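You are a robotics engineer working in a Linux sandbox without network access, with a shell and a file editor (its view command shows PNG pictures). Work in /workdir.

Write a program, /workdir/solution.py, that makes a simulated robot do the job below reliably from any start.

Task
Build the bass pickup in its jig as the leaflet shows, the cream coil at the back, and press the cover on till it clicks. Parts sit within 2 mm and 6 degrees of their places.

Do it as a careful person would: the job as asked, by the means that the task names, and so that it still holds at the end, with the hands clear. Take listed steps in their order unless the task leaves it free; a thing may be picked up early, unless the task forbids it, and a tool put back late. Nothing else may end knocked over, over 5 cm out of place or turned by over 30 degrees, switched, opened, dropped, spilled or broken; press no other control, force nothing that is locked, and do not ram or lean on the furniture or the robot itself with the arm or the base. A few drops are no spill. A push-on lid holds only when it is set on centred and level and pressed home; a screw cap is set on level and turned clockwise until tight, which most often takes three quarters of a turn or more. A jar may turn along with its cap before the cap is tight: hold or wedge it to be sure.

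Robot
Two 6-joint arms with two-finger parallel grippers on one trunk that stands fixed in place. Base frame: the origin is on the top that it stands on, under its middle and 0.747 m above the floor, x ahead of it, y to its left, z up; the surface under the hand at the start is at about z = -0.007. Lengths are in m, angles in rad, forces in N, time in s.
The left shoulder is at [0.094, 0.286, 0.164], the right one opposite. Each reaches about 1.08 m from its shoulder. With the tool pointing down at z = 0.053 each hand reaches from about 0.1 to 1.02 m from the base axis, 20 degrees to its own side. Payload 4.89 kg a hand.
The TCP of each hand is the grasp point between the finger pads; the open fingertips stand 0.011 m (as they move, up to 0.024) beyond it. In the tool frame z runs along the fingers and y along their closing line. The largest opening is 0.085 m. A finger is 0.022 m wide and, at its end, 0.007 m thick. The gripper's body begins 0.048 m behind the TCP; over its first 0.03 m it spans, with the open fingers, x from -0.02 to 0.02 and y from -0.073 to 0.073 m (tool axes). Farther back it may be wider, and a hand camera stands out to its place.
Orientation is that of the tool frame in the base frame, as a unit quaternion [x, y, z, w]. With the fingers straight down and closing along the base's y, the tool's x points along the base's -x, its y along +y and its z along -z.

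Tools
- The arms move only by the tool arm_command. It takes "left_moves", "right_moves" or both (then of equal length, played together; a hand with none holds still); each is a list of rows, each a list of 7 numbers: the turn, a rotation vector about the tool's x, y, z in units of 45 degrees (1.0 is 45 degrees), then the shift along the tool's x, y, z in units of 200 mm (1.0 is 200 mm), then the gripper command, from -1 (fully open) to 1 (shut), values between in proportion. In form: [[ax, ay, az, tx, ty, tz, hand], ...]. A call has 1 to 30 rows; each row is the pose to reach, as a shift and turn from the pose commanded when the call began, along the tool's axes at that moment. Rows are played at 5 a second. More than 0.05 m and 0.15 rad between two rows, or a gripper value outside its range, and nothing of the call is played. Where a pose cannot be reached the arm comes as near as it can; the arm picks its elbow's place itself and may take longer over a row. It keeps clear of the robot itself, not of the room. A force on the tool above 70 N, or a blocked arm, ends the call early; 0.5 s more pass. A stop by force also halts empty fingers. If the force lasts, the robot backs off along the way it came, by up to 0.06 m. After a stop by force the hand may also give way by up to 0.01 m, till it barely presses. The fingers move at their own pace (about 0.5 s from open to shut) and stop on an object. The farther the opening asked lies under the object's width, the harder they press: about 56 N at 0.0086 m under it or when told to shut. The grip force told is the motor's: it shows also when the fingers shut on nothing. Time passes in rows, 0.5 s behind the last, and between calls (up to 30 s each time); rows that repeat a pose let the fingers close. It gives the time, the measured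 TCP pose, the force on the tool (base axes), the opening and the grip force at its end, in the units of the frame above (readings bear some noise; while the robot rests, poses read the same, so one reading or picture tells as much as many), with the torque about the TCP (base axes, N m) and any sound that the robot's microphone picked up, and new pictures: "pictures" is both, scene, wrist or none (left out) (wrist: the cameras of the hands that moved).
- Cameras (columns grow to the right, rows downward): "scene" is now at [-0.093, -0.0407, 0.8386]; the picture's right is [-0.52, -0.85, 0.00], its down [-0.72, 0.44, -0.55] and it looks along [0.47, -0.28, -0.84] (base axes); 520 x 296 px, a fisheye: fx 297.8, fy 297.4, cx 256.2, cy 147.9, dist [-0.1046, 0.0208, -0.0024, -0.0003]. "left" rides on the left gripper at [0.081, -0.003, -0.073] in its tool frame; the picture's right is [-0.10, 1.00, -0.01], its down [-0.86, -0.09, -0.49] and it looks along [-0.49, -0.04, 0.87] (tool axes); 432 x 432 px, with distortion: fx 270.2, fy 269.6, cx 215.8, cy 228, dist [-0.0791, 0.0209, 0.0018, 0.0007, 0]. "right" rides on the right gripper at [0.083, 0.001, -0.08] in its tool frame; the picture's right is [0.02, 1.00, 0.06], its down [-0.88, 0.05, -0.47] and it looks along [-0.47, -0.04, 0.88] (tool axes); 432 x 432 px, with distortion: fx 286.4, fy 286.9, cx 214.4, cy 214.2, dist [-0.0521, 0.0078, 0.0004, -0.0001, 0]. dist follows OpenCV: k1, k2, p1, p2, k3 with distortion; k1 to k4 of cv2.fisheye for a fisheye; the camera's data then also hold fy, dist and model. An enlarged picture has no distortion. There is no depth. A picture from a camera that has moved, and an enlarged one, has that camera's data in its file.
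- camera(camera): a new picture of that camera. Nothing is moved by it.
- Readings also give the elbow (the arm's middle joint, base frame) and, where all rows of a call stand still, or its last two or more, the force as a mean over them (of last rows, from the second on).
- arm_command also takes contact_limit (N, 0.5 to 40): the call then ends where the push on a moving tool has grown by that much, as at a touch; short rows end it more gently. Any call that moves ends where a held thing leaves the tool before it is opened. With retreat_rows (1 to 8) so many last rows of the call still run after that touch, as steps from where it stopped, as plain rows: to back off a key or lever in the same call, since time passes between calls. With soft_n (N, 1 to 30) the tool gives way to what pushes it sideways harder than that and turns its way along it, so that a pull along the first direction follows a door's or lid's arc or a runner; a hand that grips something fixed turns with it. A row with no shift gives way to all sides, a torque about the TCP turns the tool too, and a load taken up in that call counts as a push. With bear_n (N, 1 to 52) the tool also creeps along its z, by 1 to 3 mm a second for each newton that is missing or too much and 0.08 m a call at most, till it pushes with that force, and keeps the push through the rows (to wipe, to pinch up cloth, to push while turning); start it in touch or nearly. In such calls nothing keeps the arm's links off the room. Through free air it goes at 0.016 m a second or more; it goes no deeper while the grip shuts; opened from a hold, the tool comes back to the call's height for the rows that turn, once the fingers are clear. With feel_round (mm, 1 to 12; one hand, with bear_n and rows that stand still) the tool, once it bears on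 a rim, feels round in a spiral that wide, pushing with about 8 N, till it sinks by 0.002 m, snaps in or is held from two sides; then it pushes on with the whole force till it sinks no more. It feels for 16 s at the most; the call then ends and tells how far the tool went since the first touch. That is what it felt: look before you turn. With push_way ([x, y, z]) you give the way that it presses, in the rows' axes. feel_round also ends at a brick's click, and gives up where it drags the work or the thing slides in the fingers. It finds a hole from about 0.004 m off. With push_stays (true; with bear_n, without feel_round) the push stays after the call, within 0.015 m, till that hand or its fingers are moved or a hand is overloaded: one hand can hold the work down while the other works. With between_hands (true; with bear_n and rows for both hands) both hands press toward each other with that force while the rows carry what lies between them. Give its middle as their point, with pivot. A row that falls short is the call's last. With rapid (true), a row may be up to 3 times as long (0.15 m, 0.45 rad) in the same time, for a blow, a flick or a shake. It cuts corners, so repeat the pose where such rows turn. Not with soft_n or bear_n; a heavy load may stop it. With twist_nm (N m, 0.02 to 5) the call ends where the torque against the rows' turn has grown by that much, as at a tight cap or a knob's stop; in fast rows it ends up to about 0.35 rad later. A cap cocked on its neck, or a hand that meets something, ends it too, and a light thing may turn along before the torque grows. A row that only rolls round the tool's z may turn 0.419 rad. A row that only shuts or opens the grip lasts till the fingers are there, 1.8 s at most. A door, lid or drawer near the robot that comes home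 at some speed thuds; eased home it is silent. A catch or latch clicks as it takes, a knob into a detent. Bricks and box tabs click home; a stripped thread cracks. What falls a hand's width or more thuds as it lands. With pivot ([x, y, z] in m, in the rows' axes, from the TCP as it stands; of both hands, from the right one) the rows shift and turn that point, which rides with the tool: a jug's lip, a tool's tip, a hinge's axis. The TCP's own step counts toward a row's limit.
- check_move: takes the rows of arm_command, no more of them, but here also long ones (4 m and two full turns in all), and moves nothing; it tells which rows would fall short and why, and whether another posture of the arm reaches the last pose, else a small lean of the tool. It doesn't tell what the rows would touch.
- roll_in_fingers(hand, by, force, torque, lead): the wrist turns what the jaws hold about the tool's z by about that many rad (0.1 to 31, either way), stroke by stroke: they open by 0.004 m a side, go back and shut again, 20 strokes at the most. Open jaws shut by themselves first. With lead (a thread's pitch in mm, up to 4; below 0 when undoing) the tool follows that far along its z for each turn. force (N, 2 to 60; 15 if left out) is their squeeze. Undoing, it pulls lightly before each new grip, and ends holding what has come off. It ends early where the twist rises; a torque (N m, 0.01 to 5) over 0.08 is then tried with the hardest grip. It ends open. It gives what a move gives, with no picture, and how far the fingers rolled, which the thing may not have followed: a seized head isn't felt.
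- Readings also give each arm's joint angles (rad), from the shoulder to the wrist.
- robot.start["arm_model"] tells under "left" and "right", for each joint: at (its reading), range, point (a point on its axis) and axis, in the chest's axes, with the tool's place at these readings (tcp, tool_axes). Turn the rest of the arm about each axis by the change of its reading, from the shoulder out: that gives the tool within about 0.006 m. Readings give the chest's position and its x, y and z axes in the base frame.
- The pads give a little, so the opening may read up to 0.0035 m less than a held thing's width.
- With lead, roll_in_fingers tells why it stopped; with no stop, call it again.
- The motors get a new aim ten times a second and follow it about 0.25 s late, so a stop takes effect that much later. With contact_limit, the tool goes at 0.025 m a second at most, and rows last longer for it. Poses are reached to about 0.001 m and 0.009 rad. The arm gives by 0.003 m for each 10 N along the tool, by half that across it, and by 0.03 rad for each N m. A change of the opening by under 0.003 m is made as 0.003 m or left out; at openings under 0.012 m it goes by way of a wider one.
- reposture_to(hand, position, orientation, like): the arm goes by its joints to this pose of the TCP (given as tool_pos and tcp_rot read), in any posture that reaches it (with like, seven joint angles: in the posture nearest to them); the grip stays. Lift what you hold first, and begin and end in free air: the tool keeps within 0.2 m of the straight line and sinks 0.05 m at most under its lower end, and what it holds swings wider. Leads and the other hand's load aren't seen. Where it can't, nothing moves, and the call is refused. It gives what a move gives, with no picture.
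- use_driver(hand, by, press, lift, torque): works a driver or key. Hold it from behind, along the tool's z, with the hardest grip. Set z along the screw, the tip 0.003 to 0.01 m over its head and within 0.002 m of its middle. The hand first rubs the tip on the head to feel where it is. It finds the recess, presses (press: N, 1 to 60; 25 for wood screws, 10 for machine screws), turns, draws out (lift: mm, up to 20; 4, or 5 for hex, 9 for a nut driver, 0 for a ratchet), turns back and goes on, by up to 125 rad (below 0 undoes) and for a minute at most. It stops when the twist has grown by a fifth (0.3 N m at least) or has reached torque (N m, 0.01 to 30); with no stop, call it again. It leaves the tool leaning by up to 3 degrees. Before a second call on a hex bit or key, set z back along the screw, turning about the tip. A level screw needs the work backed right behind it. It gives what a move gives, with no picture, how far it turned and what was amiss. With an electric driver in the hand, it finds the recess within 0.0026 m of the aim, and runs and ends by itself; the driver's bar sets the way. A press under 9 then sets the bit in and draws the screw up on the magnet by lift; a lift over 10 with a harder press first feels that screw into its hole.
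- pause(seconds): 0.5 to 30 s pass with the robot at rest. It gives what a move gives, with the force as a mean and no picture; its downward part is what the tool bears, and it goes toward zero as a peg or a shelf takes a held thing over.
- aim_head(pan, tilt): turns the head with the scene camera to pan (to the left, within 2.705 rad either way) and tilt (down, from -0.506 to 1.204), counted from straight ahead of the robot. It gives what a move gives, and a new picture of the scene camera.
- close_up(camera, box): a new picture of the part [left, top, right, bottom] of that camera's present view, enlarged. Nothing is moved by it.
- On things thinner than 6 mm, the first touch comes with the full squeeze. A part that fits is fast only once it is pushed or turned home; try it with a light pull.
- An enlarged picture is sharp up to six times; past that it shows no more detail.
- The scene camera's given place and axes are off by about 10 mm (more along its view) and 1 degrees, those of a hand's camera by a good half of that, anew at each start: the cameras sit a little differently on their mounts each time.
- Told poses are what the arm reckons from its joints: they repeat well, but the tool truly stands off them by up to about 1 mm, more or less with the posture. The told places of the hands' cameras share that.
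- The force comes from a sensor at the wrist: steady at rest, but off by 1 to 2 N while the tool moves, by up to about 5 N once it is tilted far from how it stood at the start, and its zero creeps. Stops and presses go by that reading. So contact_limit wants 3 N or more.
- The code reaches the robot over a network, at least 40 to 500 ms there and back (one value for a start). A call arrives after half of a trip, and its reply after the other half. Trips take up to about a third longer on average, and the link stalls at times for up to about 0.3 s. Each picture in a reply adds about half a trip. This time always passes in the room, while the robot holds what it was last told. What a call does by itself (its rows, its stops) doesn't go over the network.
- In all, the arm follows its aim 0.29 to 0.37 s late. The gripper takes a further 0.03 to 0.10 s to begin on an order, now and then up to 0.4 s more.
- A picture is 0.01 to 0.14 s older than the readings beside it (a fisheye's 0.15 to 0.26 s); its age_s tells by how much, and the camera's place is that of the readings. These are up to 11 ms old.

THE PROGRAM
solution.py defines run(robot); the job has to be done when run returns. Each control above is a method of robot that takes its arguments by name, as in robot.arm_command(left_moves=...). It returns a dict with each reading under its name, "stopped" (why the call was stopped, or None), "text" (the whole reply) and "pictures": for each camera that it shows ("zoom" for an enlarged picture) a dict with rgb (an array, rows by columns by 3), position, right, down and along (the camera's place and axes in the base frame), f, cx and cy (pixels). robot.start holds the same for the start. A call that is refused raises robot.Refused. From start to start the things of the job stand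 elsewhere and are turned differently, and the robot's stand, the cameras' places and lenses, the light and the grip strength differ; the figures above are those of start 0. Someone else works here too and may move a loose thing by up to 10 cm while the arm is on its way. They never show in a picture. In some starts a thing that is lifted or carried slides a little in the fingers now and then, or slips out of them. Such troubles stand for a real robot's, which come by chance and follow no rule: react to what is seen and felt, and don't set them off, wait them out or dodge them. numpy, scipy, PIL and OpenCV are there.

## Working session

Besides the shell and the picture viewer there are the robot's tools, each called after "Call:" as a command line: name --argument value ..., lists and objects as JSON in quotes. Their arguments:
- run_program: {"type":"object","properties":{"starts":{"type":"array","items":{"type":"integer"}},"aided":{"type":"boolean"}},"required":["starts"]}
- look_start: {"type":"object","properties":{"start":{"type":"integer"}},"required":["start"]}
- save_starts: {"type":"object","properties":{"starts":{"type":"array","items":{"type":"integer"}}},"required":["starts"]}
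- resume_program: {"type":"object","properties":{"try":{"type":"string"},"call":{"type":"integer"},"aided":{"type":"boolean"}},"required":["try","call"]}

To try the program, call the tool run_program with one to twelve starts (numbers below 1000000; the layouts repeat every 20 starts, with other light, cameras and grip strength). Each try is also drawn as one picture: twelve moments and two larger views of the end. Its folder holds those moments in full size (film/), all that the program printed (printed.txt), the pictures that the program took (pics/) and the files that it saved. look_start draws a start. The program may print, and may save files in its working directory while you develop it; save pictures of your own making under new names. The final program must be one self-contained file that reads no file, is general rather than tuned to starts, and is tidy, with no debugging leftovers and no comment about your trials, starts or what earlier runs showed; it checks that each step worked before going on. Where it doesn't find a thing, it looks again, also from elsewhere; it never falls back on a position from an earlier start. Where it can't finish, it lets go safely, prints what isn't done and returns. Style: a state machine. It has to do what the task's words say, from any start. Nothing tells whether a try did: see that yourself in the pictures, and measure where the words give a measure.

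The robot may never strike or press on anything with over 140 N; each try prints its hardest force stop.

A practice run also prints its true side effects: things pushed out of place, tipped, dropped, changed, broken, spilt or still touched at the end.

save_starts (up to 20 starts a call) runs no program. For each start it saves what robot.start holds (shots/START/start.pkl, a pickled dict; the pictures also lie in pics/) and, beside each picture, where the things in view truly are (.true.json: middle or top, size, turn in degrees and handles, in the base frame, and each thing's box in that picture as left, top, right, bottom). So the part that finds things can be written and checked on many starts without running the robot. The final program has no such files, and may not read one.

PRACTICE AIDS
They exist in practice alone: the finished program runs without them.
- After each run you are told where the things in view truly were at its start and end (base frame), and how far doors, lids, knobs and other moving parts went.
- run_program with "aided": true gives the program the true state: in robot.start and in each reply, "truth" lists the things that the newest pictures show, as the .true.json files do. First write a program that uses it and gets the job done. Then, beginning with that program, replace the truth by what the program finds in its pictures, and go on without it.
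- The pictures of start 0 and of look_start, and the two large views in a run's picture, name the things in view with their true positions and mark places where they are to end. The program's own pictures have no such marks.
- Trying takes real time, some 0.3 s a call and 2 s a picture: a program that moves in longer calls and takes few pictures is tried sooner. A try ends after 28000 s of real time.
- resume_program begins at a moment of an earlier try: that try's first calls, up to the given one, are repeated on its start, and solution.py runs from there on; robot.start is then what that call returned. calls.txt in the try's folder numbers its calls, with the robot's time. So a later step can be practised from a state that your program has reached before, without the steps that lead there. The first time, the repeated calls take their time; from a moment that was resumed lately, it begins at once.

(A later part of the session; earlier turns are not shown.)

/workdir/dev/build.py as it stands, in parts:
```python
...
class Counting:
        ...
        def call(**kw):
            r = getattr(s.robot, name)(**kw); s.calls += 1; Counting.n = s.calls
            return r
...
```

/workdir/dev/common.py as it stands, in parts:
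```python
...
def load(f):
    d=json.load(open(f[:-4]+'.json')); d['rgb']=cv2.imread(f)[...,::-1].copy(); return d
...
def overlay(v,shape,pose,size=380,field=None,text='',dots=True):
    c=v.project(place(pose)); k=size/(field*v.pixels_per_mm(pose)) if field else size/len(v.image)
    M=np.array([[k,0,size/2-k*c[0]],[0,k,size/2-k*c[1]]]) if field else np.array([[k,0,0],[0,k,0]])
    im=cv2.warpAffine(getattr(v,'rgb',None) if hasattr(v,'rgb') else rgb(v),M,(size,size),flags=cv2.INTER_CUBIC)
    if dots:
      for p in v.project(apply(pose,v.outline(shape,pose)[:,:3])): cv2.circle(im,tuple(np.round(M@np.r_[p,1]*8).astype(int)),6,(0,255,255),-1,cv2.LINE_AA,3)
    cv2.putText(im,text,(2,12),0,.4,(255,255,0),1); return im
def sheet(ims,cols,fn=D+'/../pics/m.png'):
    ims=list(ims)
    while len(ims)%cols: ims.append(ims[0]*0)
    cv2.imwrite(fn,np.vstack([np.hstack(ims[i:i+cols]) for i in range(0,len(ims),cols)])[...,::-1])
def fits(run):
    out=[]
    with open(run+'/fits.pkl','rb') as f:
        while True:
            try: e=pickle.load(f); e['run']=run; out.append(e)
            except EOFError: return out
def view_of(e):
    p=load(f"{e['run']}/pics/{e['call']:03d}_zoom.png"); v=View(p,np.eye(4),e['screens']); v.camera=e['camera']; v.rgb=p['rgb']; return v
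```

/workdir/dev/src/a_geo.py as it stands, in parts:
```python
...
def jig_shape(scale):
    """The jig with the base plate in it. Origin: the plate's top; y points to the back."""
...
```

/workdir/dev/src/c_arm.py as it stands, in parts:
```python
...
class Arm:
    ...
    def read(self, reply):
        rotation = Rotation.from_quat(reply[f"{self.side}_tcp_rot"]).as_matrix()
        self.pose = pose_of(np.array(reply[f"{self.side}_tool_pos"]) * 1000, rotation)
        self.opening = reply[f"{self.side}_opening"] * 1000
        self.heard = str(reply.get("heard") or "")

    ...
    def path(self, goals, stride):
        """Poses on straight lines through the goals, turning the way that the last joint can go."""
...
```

Call:
run_program --starts '[0,1,2,3]'

```text
start 0: the program ran to its end; ended at 449 s after 348 calls; force stops 0; side effects: none; picture: runs/011_start0/film.png
truly, at the start (base frame, m): bar magnet middle [0.169, 0.219, 0.015], turned -121.0 degrees; cream coil middle [0.229, 0.222, 0.011], turned -87.0 degrees; black coil middle [0.305, 0.167, 0.011], turned -32.0 degrees; pickup cover middle [0.343, -0.011, 0.016], turned -175.0 degrees; pickup leaflet middle [0.578, 0.085, 0.126], turned -95.0 degrees; blue band t-shirt middle [0.654, 0.458, 0.035], its own corners (two of the hem, then the upper outer ends) [[0.639, 0.569, -0.005], [0.677, 0.442, -0.005], [0.526, 0.545, -0.005], [0.713, 0.533, -0.006]], the middle of its top edge [0.629, 0.331, -0.004], 13% lying open; pickup kit board middle [0.284, 0.049, 0.006], turned -87.0 degrees; pickup base plate middle [0.242, 0.047, 0.023], turned -87.0 degrees
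truly, at the end (base frame, m): cream coil middle [0.254, 0.047, 0.032], turned -87.0 degrees; black coil middle [0.232, 0.046, 0.032], turned 93.0 degrees; pole piece middle [0.231, 0.055, 0.03], turned 36.0 degrees; pole piece middle [0.253, 0.056, 0.03], turned 22.0 degrees; pole piece middle [0.23, 0.072, 0.03], turned -138.0 degrees; pole piece middle [0.255, 0.021, 0.03], turned -99.0 degrees; pole piece middle [0.253, 0.074, 0.03], turned -98.0 degrees; pole piece middle [0.233, 0.02, 0.03], turned -146.0 degrees; pole piece middle [0.254, 0.038, 0.03], turned -127.0 degrees; pole piece middle [0.232, 0.038, 0.03], turned -176.0 degrees; pickup cover middle [0.243, 0.047, 0.03], turned 93.0 degrees; pickup base plate middle [0.243, 0.047, 0.023], turned -87.0 degrees; pickup kit board middle [0.284, 0.049, 0.006], turned -87.0 degrees; pickup leaflet middle [0.578, 0.085, 0.126], turned -95.0 degrees
The pickup is built and its cover has clicked home.

start 1: the program ran to its end; ended at 275 s after 212 calls; force stops 0; side effects: pickup magnet is still touched; picture: runs/011_start1/film.png
truly, at the start (base frame, m): bar magnet middle [0.159, 0.186, 0.016], turned 93.0 degrees; cream coil middle [0.21, 0.139, 0.012], turned -117.0 degrees; black coil middle [0.274, 0.204, 0.012], turned -84.0 degrees; pole piece middle [0.392, -0.104, 0.018], turned -121.0 degrees; pole piece middle [0.357, -0.043, 0.018], turned -78.0 degrees; pole piece middle [0.357, -0.072, 0.018], turned -167.0 degrees; pole piece middle [0.324, -0.033, 0.018], turned -81.0 degrees; pickup cover middle [0.328, 0.056, 0.018], turned -165.0 degrees; pickup leaflet middle [0.549, 0.075, 0.127], turned -83.0 degrees; blue band t-shirt middle [0.628, 0.448, 0.036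], its own corners (two of the hem, then the upper outer ends) [[0.608, 0.558, -0.004], [0.652, 0.433, -0.005], [0.496, 0.528, -0.004], [0.683, 0.525, -0.005]], the middle of its top edge [0.609, 0.32, -0.003], 13% lying open; pickup kit board middle [0.278, 0.022, 0.008], turned -84.0 degrees; pickup base plate middle [0.235, 0.017, 0.025], turned -84.0 degrees
truly, at the end (base frame, m): bar magnet middle [0.235, 0.015, 0.037], turned 96.0 degrees; cream coil middle [0.21, 0.139, 0.012], turned -117.0 degrees; black coil middle [0.274, 0.204, 0.012], turned -84.0 degrees; pole piece middle [0.357, -0.043, 0.018], turned -78.0 degrees; pole piece middle [0.249, -0.065, 0.018], turned -54.0 degrees; pole piece middle [0.357, -0.072, 0.018], turned -167.0 degrees; pole piece middle [0.171, -0.133, 0.018], turned 157.0 degrees; pole piece middle [0.324, -0.033, 0.018], turned -81.0 degrees; pole piece middle [0.109, -0.077, 0.006], turned -4.0 degrees; pickup cover middle [0.328, 0.056, 0.018], turned -165.0 degrees; pickup base plate middle [0.235, 0.017, 0.025], turned -84.0 degrees; pickup kit board middle [0.278, 0.022, 0.008], turned -84.0 degrees; pickup leaflet middle [0.549, 0.075, 0.127], turned -83.0 degrees
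Not done: magnet, cream coil, black coil, pole 1 of the cream coil, pole 2 of the cream coil, pole 3 of the cream coil, pole 4 of the cream coil, pole 1 of the black coil, pole 2 of the black coil, pole 3 of the black coil, pole 4 of the black coil, cover

start 2: the program ran to its end; ended at 460 s after 363 calls; force stops 0; side effects: none; picture: runs/011_start2/film.png
truly, at the start (base frame, m): bar magnet middle [0.253, 0.156, 0.021], turned 87.0 degrees; cream coil middle [0.316, 0.152, 0.017], turned -93.0 degrees; black coil middle [0.418, 0.055, 0.017], turned 113.0 degrees; pole piece middle [0.477, -0.19, 0.022], turned -7.0 degrees; pole piece middle [0.415, -0.171, 0.022], turned -33.0 degrees; pickup cover middle [0.45, -0.087, 0.022], turned 88.0 degrees; pickup leaflet middle [0.631, -0.051, 0.131], turned -93.0 degrees; blue band t-shirt middle [0.766, 0.332, 0.04], its own corners (two of the hem, then the upper outer ends) [[0.763, 0.445, 0.0], [0.787, 0.314, 0.0], [0.648, 0.432, 0.0], [0.832, 0.401, -0.001]], the middle of its top edge [0.727, 0.209, 0.001], 13% lying open
truly, at the end (base frame, m): cream coil middle [0.323, -0.034, 0.039], turned -93.0 degrees; black coil middle [0.3, -0.032, 0.039], turned 87.0 degrees; pole piece middle [0.298, -0.06, 0.037], turned -145.0 degrees; pole piece middle [0.321, -0.062, 0.037], turned -101.0 degrees; pole piece middle [0.3, -0.023, 0.037], turned -14.0 degrees; pole piece middle [0.323, -0.043, 0.037], turned 31.0 degrees; pole piece middle [0.324, -0.006, 0.037], turned 144.0 degrees; pole piece middle [0.301, -0.004, 0.037], turned -57.0 degrees; pole piece middle [0.323, -0.024, 0.037], turned -82.0 degrees; pole piece middle [0.299, -0.041, 0.037], turned 167.0 degrees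; pickup cover middle [0.311, -0.033, 0.036], turned 87.0 degrees; pickup base plate middle [0.311, -0.033, 0.03], turned -93.0 degrees; pickup kit board middle [0.354, -0.035, 0.012], turned -93.0 degrees; pickup leaflet middle [0.631, -0.051, 0.131], turned -93.0 degrees
The pickup is built and its cover has clicked home.

start 3: the program ran to its end; ended at 528 s after 414 calls; force stops 0; side effects: none; picture: runs/011_start3/film.png
truly, at the start (base frame, m): bar magnet middle [0.226, 0.191, 0.017], turned -103.0 degrees; cream coil middle [0.231, 0.129, 0.013], turned -145.0 degrees; black coil middle [0.336, 0.174, 0.013], turned -97.0 degrees; pole piece middle [0.435, -0.036, 0.019], turned 127.0 degrees; pole piece middle [0.459, 0.073, 0.019], turned -23.0 degrees; pickup cover middle [0.361, 0.013, 0.018], turned -159.0 degrees; pickup leaflet middle [0.584, -0.018, 0.128], turned -96.0 degrees; blue band t-shirt middle [0.734, 0.339, 0.037], its own corners (two of the hem, then the upper outer ends) [[0.738, 0.451, -0.003], [0.754, 0.32, -0.003], [0.622, 0.446, -0.003], [0.805, 0.403, -0.004]], the middle of its top edge [0.688, 0.218, -0.002], 13% lying open
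truly, at the end (base frame, m): cream coil middle [0.27, 0.001, 0.034], turned -97.0 degrees; black coil middle [0.248, 0.004, 0.034], turned -97.0 degrees; pole piece middle [0.273, 0.028, 0.032], turned -131.0 degrees; pole piece middle [0.251, 0.031, 0.032], turned -176.0 degrees; pole piece middle [0.247, -0.005, 0.032], turned 75.0 degrees; pole piece middle [0.269, -0.007, 0.032], turned 139.0 degrees; pole piece middle [0.249, 0.013, 0.032], turned 119.0 degrees; pole piece middle [0.244, -0.023, 0.032], turned 120.0 degrees; pole piece middle [0.267, -0.025, 0.032], turned 29.0 degrees; pole piece middle [0.271, 0.011, 0.032], turned 138.0 degrees; pickup cover middle [0.259, 0.003, 0.032], turned 83.0 degrees; pickup base plate middle [0.259, 0.003, 0.026], turned -97.0 degrees; pickup kit board middle [0.301, -0.002, 0.009], turned -97.0 degrees; pickup leaflet middle [0.584, -0.018, 0.128], turned -96.0 degrees
The pickup is built and its cover has clicked home.
```

```bash
cd /workdir && grep -v '  cmd' runs/011_start1/dev.log | grep -v seen | cut -c1-170 | head -48; cat > dev/ov.py <<'E'
from common import *
# ov.py run cols size call[,call..] | tag
def shape_of(e):
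    s=e['scale']; k=e['shape']
    if not isinstance(k,str): sh=jig_shape(s); sh.edges,sh.blocks=k; return sh
    return {'jig':jig_shape,'magnet':magnet_shape,'pole':Pole,'cover':cover_shape}.get(k,coil_shape)(s)
def tile(e,size,field=None,dots=True): return overlay(view_of(e),shape_of(e),e['pose'],size,field,'%s %d %s %.2f'%(e['run'].split('start')[1],e['call'],e['tag'],e['mark']),dots)
if __name__=='__main__':
    F=fits(D+'/../runs/'+sys.argv[1]); sel=sys.argv[4].split(',')
    sheet([tile(e,int(sys.argv[3])) for e in F if str(e['call']) in sel or e['tag'] in sel],int(sys.argv[2]))
E
```

```text
0 STATE clear 
6 STATE find_bench 
13   rough [216.07  23.    22.18] 1.67 0.8
33   CAL right [235.58  17.48  20.46] -1.47 scale 101.05 [ 2.31 -2.82 -7.95 -1.6  17.8  -3.36] miss 0.24
33   head [ 14.91  -4.61   0.38  14.81 -10.11   4.26]
33 STATE choose magnet
33 STATE locate magnet
34   plan right cost 0.09 gap 5 yaw 92.75 lean 0.0 refused 0
36   first [ 0.11  0.5  -1.24] True 0.76
36 STATE grasp magnet
37   plan right cost 0.09 gap 5 yaw 92.74 lean 0.0 refused 0
39   second [159.61 186.84  15.59] moved [-0.03 -0.08  0.55] foot 5.57 uv [-174.26  -58.11] 0.69
43 STATE carry magnet
44 STATE insert magnet
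45   hold still [-0.33 -0.35 -0.01  0.08  1.01  0.83] 0.58 free [  0.66  -0.37  -1.69   0.19 -17.54   2.18] 0.71 SLID
46   jig [ 0.23  0.23 -0.    0.   -0.    0.32] 0.74
49   hold still [ 0.18  0.19  0.    0.03 -0.21 -1.33] 0.66 free [ 0.4   0.19 -0.28  0.08 -3.34 -1.12] 0.67 
51   inserted [-0.05 -0.11  3.84] REFUSED
52 STATE insert magnet
53   hold still [ 0.13 -0.06 -0.01 -0.03  1.96  0.57] 0.64 free [ 0.41 -0.05 -0.36 -0.09  2.55  1.  ] 0.68 
55   inserted [-0.05  0.34  3.63] REFUSED
56 STATE insert magnet
57   hold still [ 0.02 -0.1  -0.01 -0.02  1.25 -0.92] 0.61 free [ 0.21 -0.07 -0.46 -0.09  5.58  0.06] 0.67 
59   inserted [ 0.83 -0.66  2.93] REFUSED
60 STATE insert magnet
61   hold still [ 0.51  0.06  0.01 -0.05  0.81 -0.8 ] 0.6 free [ 0.41  0.05 -0.34 -0.2  19.41 -1.03] 0.71 SLID
63   inserted [-1.1   0.06  3.3 ] REFUSED
64 STATE insert magnet
65   hold still [-0.04 -0.05  0.   -0.06 -0.59  0.43] 0.7 free [-0.   -0.05 -0.07 -0.24 -2.33  0.5 ] 0.7 
67   inserted [ 0.72 -0.17  3.  ] REFUSED
68 STATE insert magnet
69   hold still [ 0.21  0.17  0.01 -0.05 -0.19 -3.13] 0.7 free [-0.07  0.16  0.41 -0.11  4.56 -3.86] 0.71 
71   inserted [-1.78  0.59  5.11] REFUSED
72 STATE insert magnet
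72 STATE set_down magnet
74   stage [352.97 149.83   6.42] 35.72 0
77 STATE release magnet
80 STATE locate magnet
81   plan right cost 3.99 gap 5 yaw 35.92 lean -0.0 refused 0
83   first [-1.4  -0.92  1.16] True 0.59
83 STATE grasp magnet
84   plan right cost 2.83 gap 5 yaw 36.26 lean 0.0 refused 0
86   second [351.55 149.3    9.27] moved [-0.04  0.15  0.63] foot -0.75 uv [-118.37  127.2 ] 0.67
90 STATE carry magnet
91 STATE insert magnet
92   hold still [-0.48 -0.22 -0.02  0.05  0.82  1.39] 0.6 free [  0.51  -0.2   -1.77   0.11 -19.21   2.49] 0.73 SLID
93   jig [ 0.04 -0.06 -0.    0.   -0.    0.79] 0.71
96   hold still [-0.02 -0.14 -0.   -0.03 -0.15  0.21] 0.69 free [ 0.05 -0.14 -0.11 -0.14 -1.7   0.18] 0.7 
```

```bash
cd /workdir/dev && ls ../runs/011_start1/pics | sed -n '30,44p' | tr '\n' ' '; python ov.py 011_start1 3 520 36,39,45,46,49,61
```

```text
031_zoom.png 034_zoom.json 034_zoom.png 036_zoom.json 036_zoom.png 039_zoom.json 039_zoom.png 041_zoom.json 041_zoom.png 045_zoom.json 045_zoom.png 048_zoom.json 048_zoom.png 056_zoom.json 056_zoom.png Traceback (most recent call last):
  File "/workdir/dev/ov.py", line 10, in <module>
    sheet([tile(e,int(sys.argv[3])) for e in F if str(e['call']) in sel or e['tag'] in sel],int(sys.argv[2]))
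           ~~~~^^^^^^^^^^^^^^^^^^^^
  File "/workdir/dev/ov.py", line 7, in tile
    def tile(e,size,field=None,dots=True): return overlay(view_of(e),shape_of(e),e['pose'],size,field,'%s %d %s %.2f'%(e['run'].split('start')[1],e['call'],e['tag'],e['mark']),dots)
                                                          ~~~~~~~^^^
  File "/workdir/dev/common.py", line 29, in view_of
    p=load(f"{e['run']}/pics/{e['call']:03d}_zoom.png"); v=View(p,np.eye(4),e['screens']); v.camera=e['camera']; v.rgb=p['rgb']; return v
  File "/workdir/dev/common.py", line 9, in load
    d=json.load(open(f[:-4]+'.json')); d['rgb']=cv2.imread(f)[...,::-1].copy(); return d
                ~~~~^^^^^^^^^^^^^^^^
FileNotFoundError: [Errno 2] No such file or directory: '/workdir/dev/../runs/011_start1/pics/046_zoom.json'
```

View /workdir/pics/m.png

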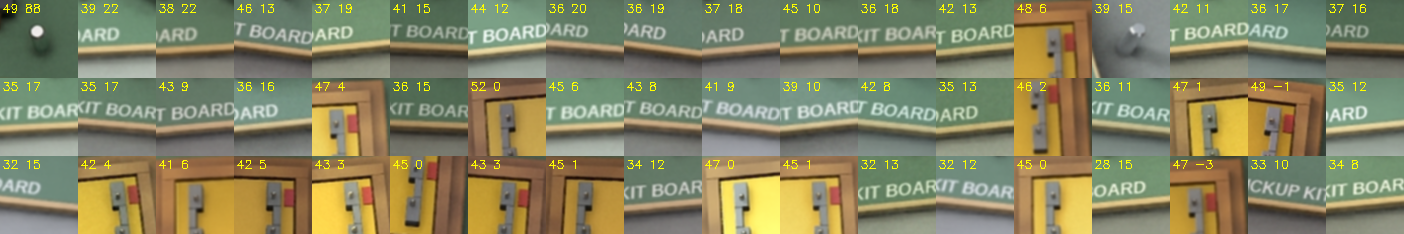

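```bash
cd /workdir/dev && python - <<'E'
s=open('common.py').read()
s=s.replace('''    p=load(f"{e['run']}/pics/{e['call']:03d}_zoom.png");''','''    n=[int(l.split()[0]) for l in open(e['run']+'/calls.txt') if 'close_up' in l].index(e['call'])
    p=load(sorted(glob.glob(e['run']+'/pics/*_zoom.png'),key=lambda f:int(os.path.basename(f).split('_')[0]))[n]);''')
open('common.py','w').write(s)
E
python ov.py 011_start1 3 520 36,39,45,46,49,61
```

```text
(no output)
```

View /workdir/pics/m.png

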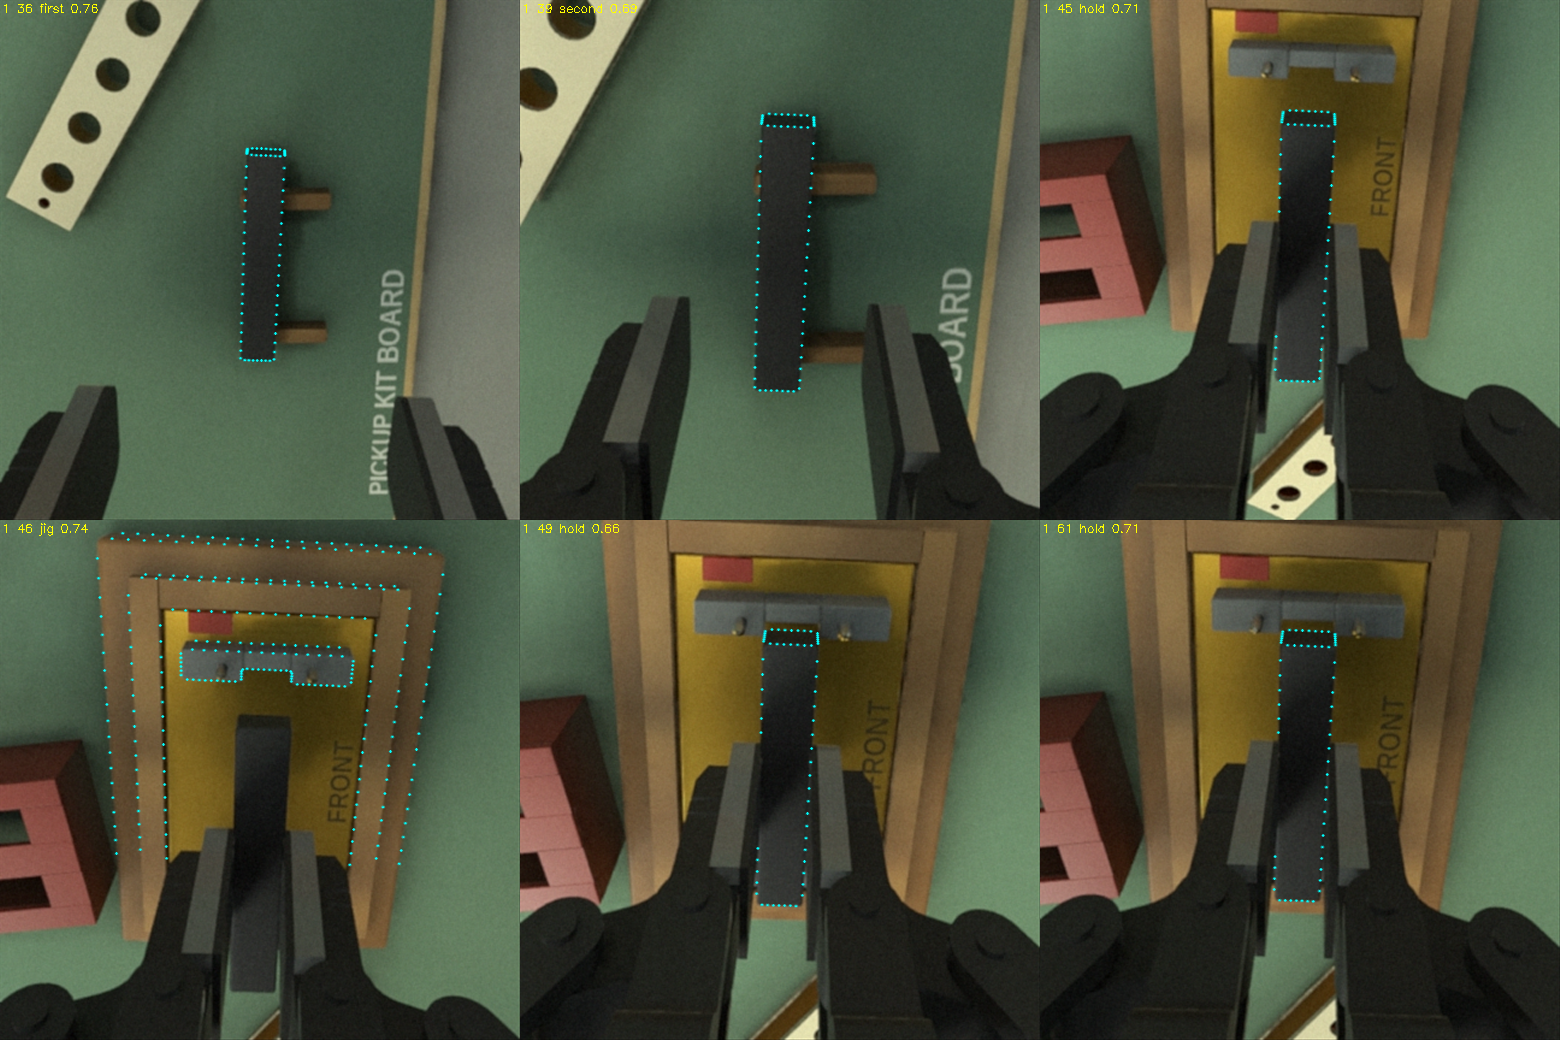

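```bash
cd /workdir; wc -l dev/src/*.py; ls runs
```

```text
  225 dev/src/a_geo.py
  197 dev/src/b_vision.py
  176 dev/src/c_arm.py
  176 dev/src/d_bench.py
  612 dev/src/e_job.py
 1386 total
002_start0
003_start0
004_start0
005_start0
006_start0
007_start0
007_start1
007_start2
007_start20
007_start21
007_start3
007_start4
007_start5
007_start6
007_start7
007_start8
007_start9
008_start0
009_start1
009_start2
009_start3
010_start0
011_start0
011_start1
011_start2
011_start3
```

```bash
cd /workdir; cat dev/src/a_geo.py dev/src/b_vision.py
```

```text
"""Builds the bass pickup in its jig: magnet, cream coil, black coil, eight poles, cover.

The head camera tells roughly where things lie. The hand cameras, calibrated on the jig, measure
each part by fitting its edges: before the grasp, in the fingers and in its seat.
Lengths are in mm and angles in rad. A pose is a 4 x 4 matrix, in the base frame unless told.
"""
from collections import Counter
from dataclasses import dataclass
from itertools import product

import cv2
import numpy as np
from numpy.linalg import inv, norm
from scipy import fft, ndimage
from scipy.optimize import least_squares
from scipy.spatial.transform import Rotation

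PI = np.pi
SIGNS = (-1, 1)


# ---------------------------------------------------------------- poses

def shift(x=0.0, y=0.0, z=0.0):
    pose = np.eye(4)
    pose[:3, 3] = x, y, z
    return pose


def turn(x=0.0, y=0.0, z=0.0):
    pose = np.eye(4)
    pose[:3, :3] = cv2.Rodrigues(np.array([x, y, z], float))[0]
    return pose


def pose_of(place, rotation):
    pose = shift(*place)
    pose[:3, :3] = rotation[:3, :3]
    return pose


def step_pose(step):
    """The pose of six numbers: a shift and a rotation vector."""
    return pose_of(step[:3], turn(*step[3:]))


def pose_step(pose):
    return np.r_[pose[:3, 3], Rotation.from_matrix(pose[:3, :3]).as_rotvec()]


def apply(pose, points):
    return np.asarray(points) @ pose[:3, :3].T + pose[:3, 3]


def place(pose):
    return pose[:3, 3]


def apart(first, second):
    """The distance between two poses, seen from above."""
    return norm(first[:2, 3] - second[:2, 3])


def at_height(pose, z):
    return shift(z=z - pose[2, 3]) @ pose


def heading(pose):
    """The turn of a pose about the vertical, told by its y axis."""
    return np.arctan2(-pose[0, 1], pose[1, 1])


def wrap(angle):
    return (angle + PI) % (2 * PI) - PI


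DOWN = turn(y=PI)


# ---------------------------------------------------------------- shapes

def segment(start, end):
    """Edge samples along a line, as rows of point and tangent."""
    start, way = np.array(start, float), np.subtract(end, start)
    count = max(2, round(2.2 * np.sqrt(norm(way))))
    shares = (np.arange(count)[:, None] + 1) / (count + 1)
    return np.hstack([start + shares * way, np.tile(way / norm(way), (count, 1))])


def rectangle(x0, x1, y0, y1, z):
    corners = [(x0, y0, z), (x1, y0, z), (x1, y1, z), (x0, y1, z)]
    return np.vstack([segment(corners[i - 1], corners[i]) for i in range(4)])


def circle(x, z, radius, count):
    angles = (np.arange(count) + 0.5) * 2 * PI / count
    cos, sin, zero = np.cos(angles), np.sin(angles), np.zeros(count)
    return np.c_[x + radius * cos, radius * sin, z + zero, -sin, cos, zero]


def cuboid(x, y, z):
    """The twelve edges of a block with these half sizes."""
    uprights = [segment((a * x, b * y, -z), (a * x, b * y, z)) for a, b in product(SIGNS, SIGNS)]
    return [rectangle(-x, x, -y, y, z), rectangle(-x, x, -y, y, -z), *uprights]


def blocks_of(*spans):
    """Blocks as low and high corners, from spans (x0, x1, y0, y1, z0, z1)."""
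    return np.sort(np.array(spans, float).reshape(-1, 3, 2), axis=2).transpose(0, 2, 1)


def hidden(points, eye, blocks):
    """Which points have one of the blocks between them and the eye."""
    rays = (eye - points)[:, None] + 1e-9
    low = (blocks[:, 0] + 0.05 - points[:, None]) / rays
    high = (blocks[:, 1] - 0.05 - points[:, None]) / rays
    enter, leave = np.minimum(low, high).max(axis=2), np.maximum(low, high).min(axis=2)
    return ((enter < leave) & (leave > 0)).any(axis=1)


def block_distance(points, blocks):
    """Each point's distance from the nearest block, negative inside one."""
    beyond = np.maximum(blocks[:, 0] - points[:, None], points[:, None] - blocks[:, 1])
    return (norm(np.maximum(beyond, 0), axis=2) + np.minimum(beyond.max(axis=2), 0)).min(axis=1)


class Shape:
    """A rigid thing's edges, the blocks that fill it, and spots that show its colour."""

    def __init__(self, scale, edges, blocks, spots):
        self.edges = np.vstack(edges) * [scale, scale, scale, 1, 1, 1]
        self.blocks = blocks * scale
        self.spots = np.array(spots, float) * scale
        self.half = self.blocks[0, 1]

    def outline(self, eye):
        """The edges that show from a point of the shape's own frame."""
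        return self.edges[~hidden(self.edges[:, :3], eye, self.blocks)]

    def rise(self, pose):
        """How far it reaches above and below its middle in this pose."""
        return np.abs(pose[2, :3]) @ self.half

    def plan(self, rest):
        """The uppermost edges of the shape as it rests, and their height over its middle."""
        edges = self.outline(rest[2, :3] * 1e4)
        points, tangents = apply(rest, edges[:, :3]), apply(rest, edges[:, 3:])
        level = np.abs(tangents[:, 2]) < 0.9
        keep = level & (points[:, 2] > points[level, 2].max() - self.relief)
        return points[keep], tangents[keep], np.median(points[keep, 2])

    relief = 5.0


class Pole(Shape):
    """A steel rod along its z axis, chamfered at both ends."""

    def __init__(self, scale):
        rings = [circle(0, end * z, radius, 24) for end in SIGNS for z, radius in ((12, 3.53), (10.9, 4.5))]
        spots = [(x, y, z) for x, y, z in product((-1.5, 0, 1.5), (-1.5, 0, 1.5), (-12, 12))]
        super().__init__(scale, rings, blocks_of((-4.5, 4.5, -4.5, 4.5, -12, 12)), spots)

    def outline(self, eye):
        radius, end = self.half[0], self.half[2] - 1
        points, off_axis = self.edges[:, :3], norm(eye[:2])
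        near_end = np.sign(points[:, 2]) * (eye[2] - points[:, 2]) > 0
        near_side = points[:, :2] @ eye[:2] > radius ** 2
        past_chamfer = (np.abs(points[:, 2]) < end + 0.5) | (off_axis > 1.5 * abs(eye[2]))
        edges = [self.edges[near_end | (near_side & past_chamfer)]]
        if off_axis > 0.15 * abs(eye[2]):
            for side in SIGNS:
                angle = np.arctan2(eye[1], eye[0]) + side * np.arccos(radius / max(off_axis, radius))
                x, y = radius * np.cos(angle), radius * np.sin(angle)
                edges.append(segment((x, y, -end), (x, y, end)))
        return np.vstack(edges)


def magnet_shape(scale):
    x, y, z = 35.9, 5.64, 3.56
    spots = [(u, *spot) for u in range(-30, 31, 10) for spot in ((0, z), (0, -z), (y, 0), (-y, 0))]
    return Shape(scale, cuboid(x, y, z), blocks_of((-x, x, -y, y, -z, z)), spots)


def coil_shape(scale):
    x, y, z = 40.7, 10.56, 6.53
    edges, spots = cuboid(x, y, z), []
    for face in SIGNS:
        edges.append(rectangle(-x, x, -y, y, face * (z - 1.5)))
        edges += [circle(u, face * z, 4.77, 16) for u in POLE_PLACES]
        edges += [circle(end * 36.5, face * z, 1.66, 6) for end in SIGNS]
        for u, side in product(range(-36, 37, 18), SIGNS):
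            spots += [(u, side * 6, face * z), (u, side * y, face * (z - 0.75))]
    return Shape(scale, edges, blocks_of((-x, x, -y, y, -z, z)), spots)


def cover_shape(scale):
    x, y, z = 44.33, 25.1, 11.8
    slots = [rectangle(-32.6, 32.6, side * 5.6, side * 17.0, z) for side in SIGNS]
    spots = [(u, *spot) for u in range(-30, 31, 15) for spot in ((0, z), (21, z), (-21, z), (y, 0), (-y, 0))]
    return Shape(scale, cuboid(x, y, z) + slots, blocks_of((-x, x, -y, y, -z, z)), spots)


def jig_shape(scale):
    """The jig with the base plate in it. Origin: the plate's top; y points to the back."""
    edges = [rectangle(-x, x, -y, y, z) for x, y, z in
             ((49.5, 27.8, 1), (57.3, 35.6, 1), (57.3, 35.6, -3.3), (65.9, 44.1, -3.3), (65.9, 44.1, BOARD_TOP))]
    spans = [(-65.9, 65.9, -44.1, 44.1, BOARD_TOP, -3.3)]
    for a in SIGNS:
        spans += [(a * 49.5, a * 57.3, -35.6, 35.6, -4, 1), (-57.3, 57.3, a * 27.8, a * 35.6, -4, 1),
                  (a * 36.6, a * 41.1, -7, 7, 0, SADDLE_TOP)]
        for z in (0, SADDLE_TOP):
            edges += [segment((a * x, -y, z), (a * x, y, z)) for x, y in ((36.6, 6.4), (41.1, 21.66))]
        for b in SIGNS:
            spans.append((a * 33, a * 41.1, b * 6.4, b * 21.66, 0, SADDLE_TOP))
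            corners = [(a * x, b * y) for x, y in ((36.6, 6.4), (33, 6.4), (33, 21.66), (41.1, 21.66))]
            for i, z in product(range(3), (0, SADDLE_TOP)):
                edges.append(segment((*corners[i], z), (*corners[i + 1], z)))
    shape = Shape(scale, edges, blocks_of(*spans), [(45.5, y, 1) for y in (12, 15, 18)])
    shape.relief = 12.0
    return shape


POLE_PLACES = (-27, -9, 9, 27)
SADDLE_TOP = 7.07
BOARD_TOP = -13.9


# ---------------------------------------------------------------- pictures and edge fitting

def camera_pose(picture):
    axes = np.array([picture["right"], picture["down"], picture["along"]]).T
    return pose_of(np.array(picture["position"]) * 1000, Rotation.from_matrix(axes).as_matrix())


def zoom_box(picture, point, field):
    """The square of a camera's plain picture that shows so many mm round a point of the camera's frame."""
    lens = np.array([[picture["f"], 0, picture["cx"]], [0, picture.get("fy", picture["f"]), picture["cy"]], [0, 0, 1]])
    project = cv2.fisheye.projectPoints if picture.get("model") == "fisheye" else cv2.projectPoints
    distortion = np.array(picture.get("dist", np.zeros(4)), float)
    middle = project(point.reshape(1, 1, 3), np.zeros(3), np.zeros(3), lens, distortion)[0].ravel()
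    size = np.array(picture["rgb"].shape[1::-1])
    half = int(min(picture["f"] * field / 2 / norm(point), size.min() / 2))
    middle = np.clip(middle, half, size - half).astype(int)
    return [int(value) for value in (*(middle - half), *(middle + half))]


def sample(image, pixels):
    pixels = pixels.astype(np.float32)
    return cv2.remap(image, pixels[..., 0], pixels[..., 1], cv2.INTER_LINEAR, borderMode=cv2.BORDER_REPLICATE)


def edge_field(image, valid=None):
    """Per pixel the cosine and sine of twice the gradient's angle, faded out where there is only grain."""
    gx, gy = cv2.Sobel(image, -1, 1, 0), cv2.Sobel(image, -1, 0, 1)
    xx, yy, xy = (np.einsum("ijk,ijk->ij", a, b) for a, b in ((gx, gx), (gy, gy), (gx, gy)))
    energy = xx + yy
    grain = 4 * np.median(energy if valid is None else energy[valid]) + 1e-4
    return np.dstack([xx - yy, 2 * xy]) / (energy + grain)[..., None]


def doubled(normals):
    return np.stack([normals[..., 0] ** 2 - normals[..., 1] ** 2, 2 * normals[..., 0] * normals[..., 1]], axis=-1)


class View:
    """An enlarged picture with its camera, and the things (pose, blocks) known to stand in its way."""

    def __init__(self, picture, correction, screens=()):
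        self.told = camera_pose(picture)
        self.camera = self.told @ correction
        self.focal, self.middle = picture["f"], np.array([picture["cx"], picture["cy"]])
        self.image = cv2.GaussianBlur(np.log(picture["rgb"].astype(np.float32) + 25), (0, 0), 0.8)
        self.field = edge_field(self.image)
        self.brightness = np.median(self.image[::4, ::4].mean(axis=2))
        self.screens = list(screens)

    def project(self, points):
        local = apply(inv(self.camera), points)
        return local[..., :2] / np.maximum(local[..., 2:], 1) * self.focal + self.middle

    def frames(self, pixels):
        return ((pixels > 3) & (pixels < np.array(self.image.shape[1::-1]) - 4)).all(axis=-1)

    def shows(self, points):
        shown = self.frames(self.project(points))
        for pose, blocks in self.screens:
            shown &= ~hidden(apply(inv(pose), points), place(inv(pose) @ self.camera), blocks)
        return shown

    def pixels_per_mm(self, pose):
        return self.focal / max((inv(self.camera) @ pose)[2, 3], 1)

    def outline(self, shape, pose):
        edges = shape.outline(place(inv(pose) @ self.camera))
        return edges[self.shows(apply(pose, edges[:, :3]))]

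    def trace(self, edges, poses):
        """The pixels and normals of edge samples, for one pose or a stack of them."""
        axes, origins = np.swapaxes(poses[..., :3, :3], -1, -2), poses[..., None, :3, 3]
        pixels = self.project(edges[:, :3] @ axes + origins)
        along = self.project((edges[:, :3] + 0.1 * edges[:, 3:]) @ axes + origins) - pixels
        return pixels, along[..., ::-1] * [-1, 1] / (norm(along, axis=-1, keepdims=True) + 1e-9)

    def nearest_edges(self, pixels, normals, reach):
        """How far along each normal the likeliest edge lies, and how clear it is (0 to 1)."""
        steps = np.arange(-np.ceil(reach) - 1, np.ceil(reach) + 1.1, 0.5)
        lines = pixels[:, None] + steps[:, None] * normals[:, None]
        sideways = (normals[:, ::-1] * [1, -1])[:, None]
        profile = sum(sample(self.image, lines + k * sideways) for k in (-1.5, 0, 1.5))
        slope = norm(profile[:, 2:] - profile[:, :-2], axis=2)
        before, here, after = slope[:, :-2], slope[:, 1:-1], slope[:, 2:]
        merit = ((here > before) & (here >= after)) * here * np.exp(-(steps[2:-2] / reach) ** 2)
        best = np.arange(len(pixels)), merit.argmax(axis=1)
        bend = np.minimum(before[best] - 2 * here[best] + after[best], -1e-9)
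        offsets = steps[2:-2][best[1]] + np.clip(0.25 * (before[best] - after[best]) / bend, -0.5, 0.5)
        found = sample(self.field, (pixels + offsets[:, None] * normals)[None])[0]
        return offsets, np.maximum((found * doubled(normals)).sum(axis=1), 0) * (merit[best] > 0)

    def tone(self, shape, pose):
        """A thing's colour as the logarithm of red, green and blue; None if it doesn't show."""
        spots = apply(pose, shape.spots[~hidden(shape.spots, place(inv(pose) @ self.camera), shape.blocks)])
        spots = spots[self.shows(spots)]
        return np.median(sample(self.image, self.project(spots)[None])[0], axis=0) if len(spots) else None


def central_view(views, pose):
    return min(views, key=lambda view: np.abs(view.project(place(pose)) - len(view.image) / 2).max())


def shine(view, pole, pose):
    """By how much a pole's upper face outshines its rim all round, as it does for the head camera."""
    rings = np.array([apply(pose, circle(0, pole.half[2], radius, 16)[:, :3]) for radius in (0.5, 2.2, 4.2, 5.5)])
    tones = sample(view.image, view.project(rings)).mean(axis=2)
    return np.sort(tones[:2].min(axis=0) - tones[2:].min(axis=0))[2]


def outlines(views, shape, pose):
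    """The views that show a fair share of a thing, each with the edges that it shows."""
    pairs = [(view, view.outline(shape, pose)) for view in views]
    return [(view, edges) for view, edges in pairs if len(edges) >= max(20, 0.08 * len(shape.edges))]


def agreement(views, shape, pose):
    """The share of a thing's edges that the pictures bear out (0 to 1)."""
    marks = []
    for view, edges in outlines(views, shape, pose):
        slack = max(0.8, 0.25 * view.pixels_per_mm(pose))
        offsets, clearness = view.nearest_edges(*view.trace(edges, pose), 2 * slack)
        marks.extend(clearness * np.exp(-0.5 * (offsets / slack) ** 2))
    return float(np.mean(marks)) if marks else 0.0


def refine(views, shape, pose, spread, reaches=(1.5, 1.0, 0.6, 0.4), prior=None):
    """Draws a pose onto the pictures' edges. The spread tells how far it may be from the prior, in its own axes."""
    prior, stiffness = pose if prior is None else prior, np.diag(1 / np.square(spread))
    for reach in reaches:
        slopes, misses, weights, widths = [], [], [], []
        for view, edges in outlines(views, shape, pose):
            pixels, normals = view.trace(edges, pose)
            span = max(2.0, reach * view.pixels_per_mm(pose))
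            offsets, clearness = view.nearest_edges(pixels, normals, span)
            nudged = np.array([view.project(apply(pose, edges[:, :3] + 0.01 * axis)) for axis in np.eye(3)])
            gains = ((nudged - pixels) * normals).sum(axis=2).T / 0.01
            slopes.extend(np.hstack([gains, np.cross(edges[:, :3], gains)]))
            misses.extend(offsets)
            weights.extend(clearness)
            widths.extend([span / 4] * len(edges))
        if not slopes:
            break
        slopes, step, drift = np.array(slopes), np.zeros(6), pose_step(inv(prior) @ pose)
        for _ in range(6):
            weighted = slopes.T * (weights / (1 + ((misses - slopes @ step) / widths) ** 2))
            step = np.linalg.solve(weighted @ slopes + stiffness, weighted @ misses - stiffness @ drift)
        pose = pose @ step_pose(step)
    return pose


def best_fit(views, shape, guesses, spread, tries=6, prior=None):
    """Refines the likeliest of many guessed poses; gives the best pose and its agreement."""
    guesses = np.array(guesses)
    marks = np.zeros(len(guesses))
    for view, edges in outlines(views, shape, guesses[0]):
        pixels, normals = view.trace(edges, guesses)
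        field = cv2.GaussianBlur(view.field, (0, 0), max(0.7, 0.5 * view.pixels_per_mm(guesses[0])))
        marks += ((sample(field, pixels) * doubled(normals)).sum(axis=2) * view.frames(pixels)).mean(axis=1)
    corners = np.array(list(product(*shape.blocks[0].T, [1])))
    starts = [guesses[0]]
    for _ in range(tries):
        marks[norm((guesses - starts[-1]) @ corners.T, axis=1).max(axis=1) < 1.5] = -np.inf
        starts.append(guesses[marks.argmax()])
    poses = [refine(views, shape, start, spread, prior=prior) for start in starts]
    return max(((pose, agreement(views, shape, pose)) for pose in poses), key=lambda fit: fit[1])


def scan(views, shape, rest, middle, reach, cell, yaws, count):
    """Slides a resting shape's plan over a level area; gives the poses where it matches best."""
    points, tangents, lift = shape.plan(rest)
    margin = norm(points[:, :2], axis=1).max() + 2
    size = [fft.next_fast_len(int(2 * (half + margin) / cell)) for half in np.broadcast_to(reach, 2)]
    offsets = (np.moveaxis(np.indices(size), 0, -1) - np.array(size) / 2) * cell
    plane = np.dstack([offsets, np.full(size, lift)]) + middle
    field = np.zeros((*size, 2), np.float32)
    for view in views:
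        pixels = view.project(plane)
        valid = view.frames(pixels)
        if valid.any():
            blur = 0.35 * cell * view.pixels_per_mm(shift(*middle))
            field[valid] = edge_field(sample(cv2.GaussianBlur(view.image, (0, 0), blur), pixels), valid)[valid]
    spectrum = fft.fft2(cv2.GaussianBlur(field, (0, 0), 0.7).view(np.complex64)[..., 0])
    best, best_yaw = np.full(size, -1.0), np.zeros(size)
    for yaw in yaws:
        cells = np.round(apply(turn(z=yaw), points)[:, :2] / cell).astype(int)
        along = apply(turn(z=yaw), tangents)
        pattern = np.zeros(size, np.complex64)
        np.add.at(pattern, tuple(cells.T), np.exp(-2j * np.arctan2(along[:, 1], along[:, 0])))
        marks = fft.ifft2(spectrum * fft.fft2(pattern).conj()).real / len(points)
        best_yaw[marks > best] = yaw
        best = np.maximum(best, marks)
    best[(np.abs(offsets) > reach).any(axis=2)] = -1
    peaks = np.argwhere((best == ndimage.maximum_filter(best, int(6 / cell) | 1)) & (best > 0.15))
    peaks = sorted(map(tuple, peaks), key=lambda peak: -best[peak])[:count]
    return [shift(*middle) @ shift(*offsets[peak]) @ turn(z=best_yaw[peak]) @ rest for peak in peaks]
```

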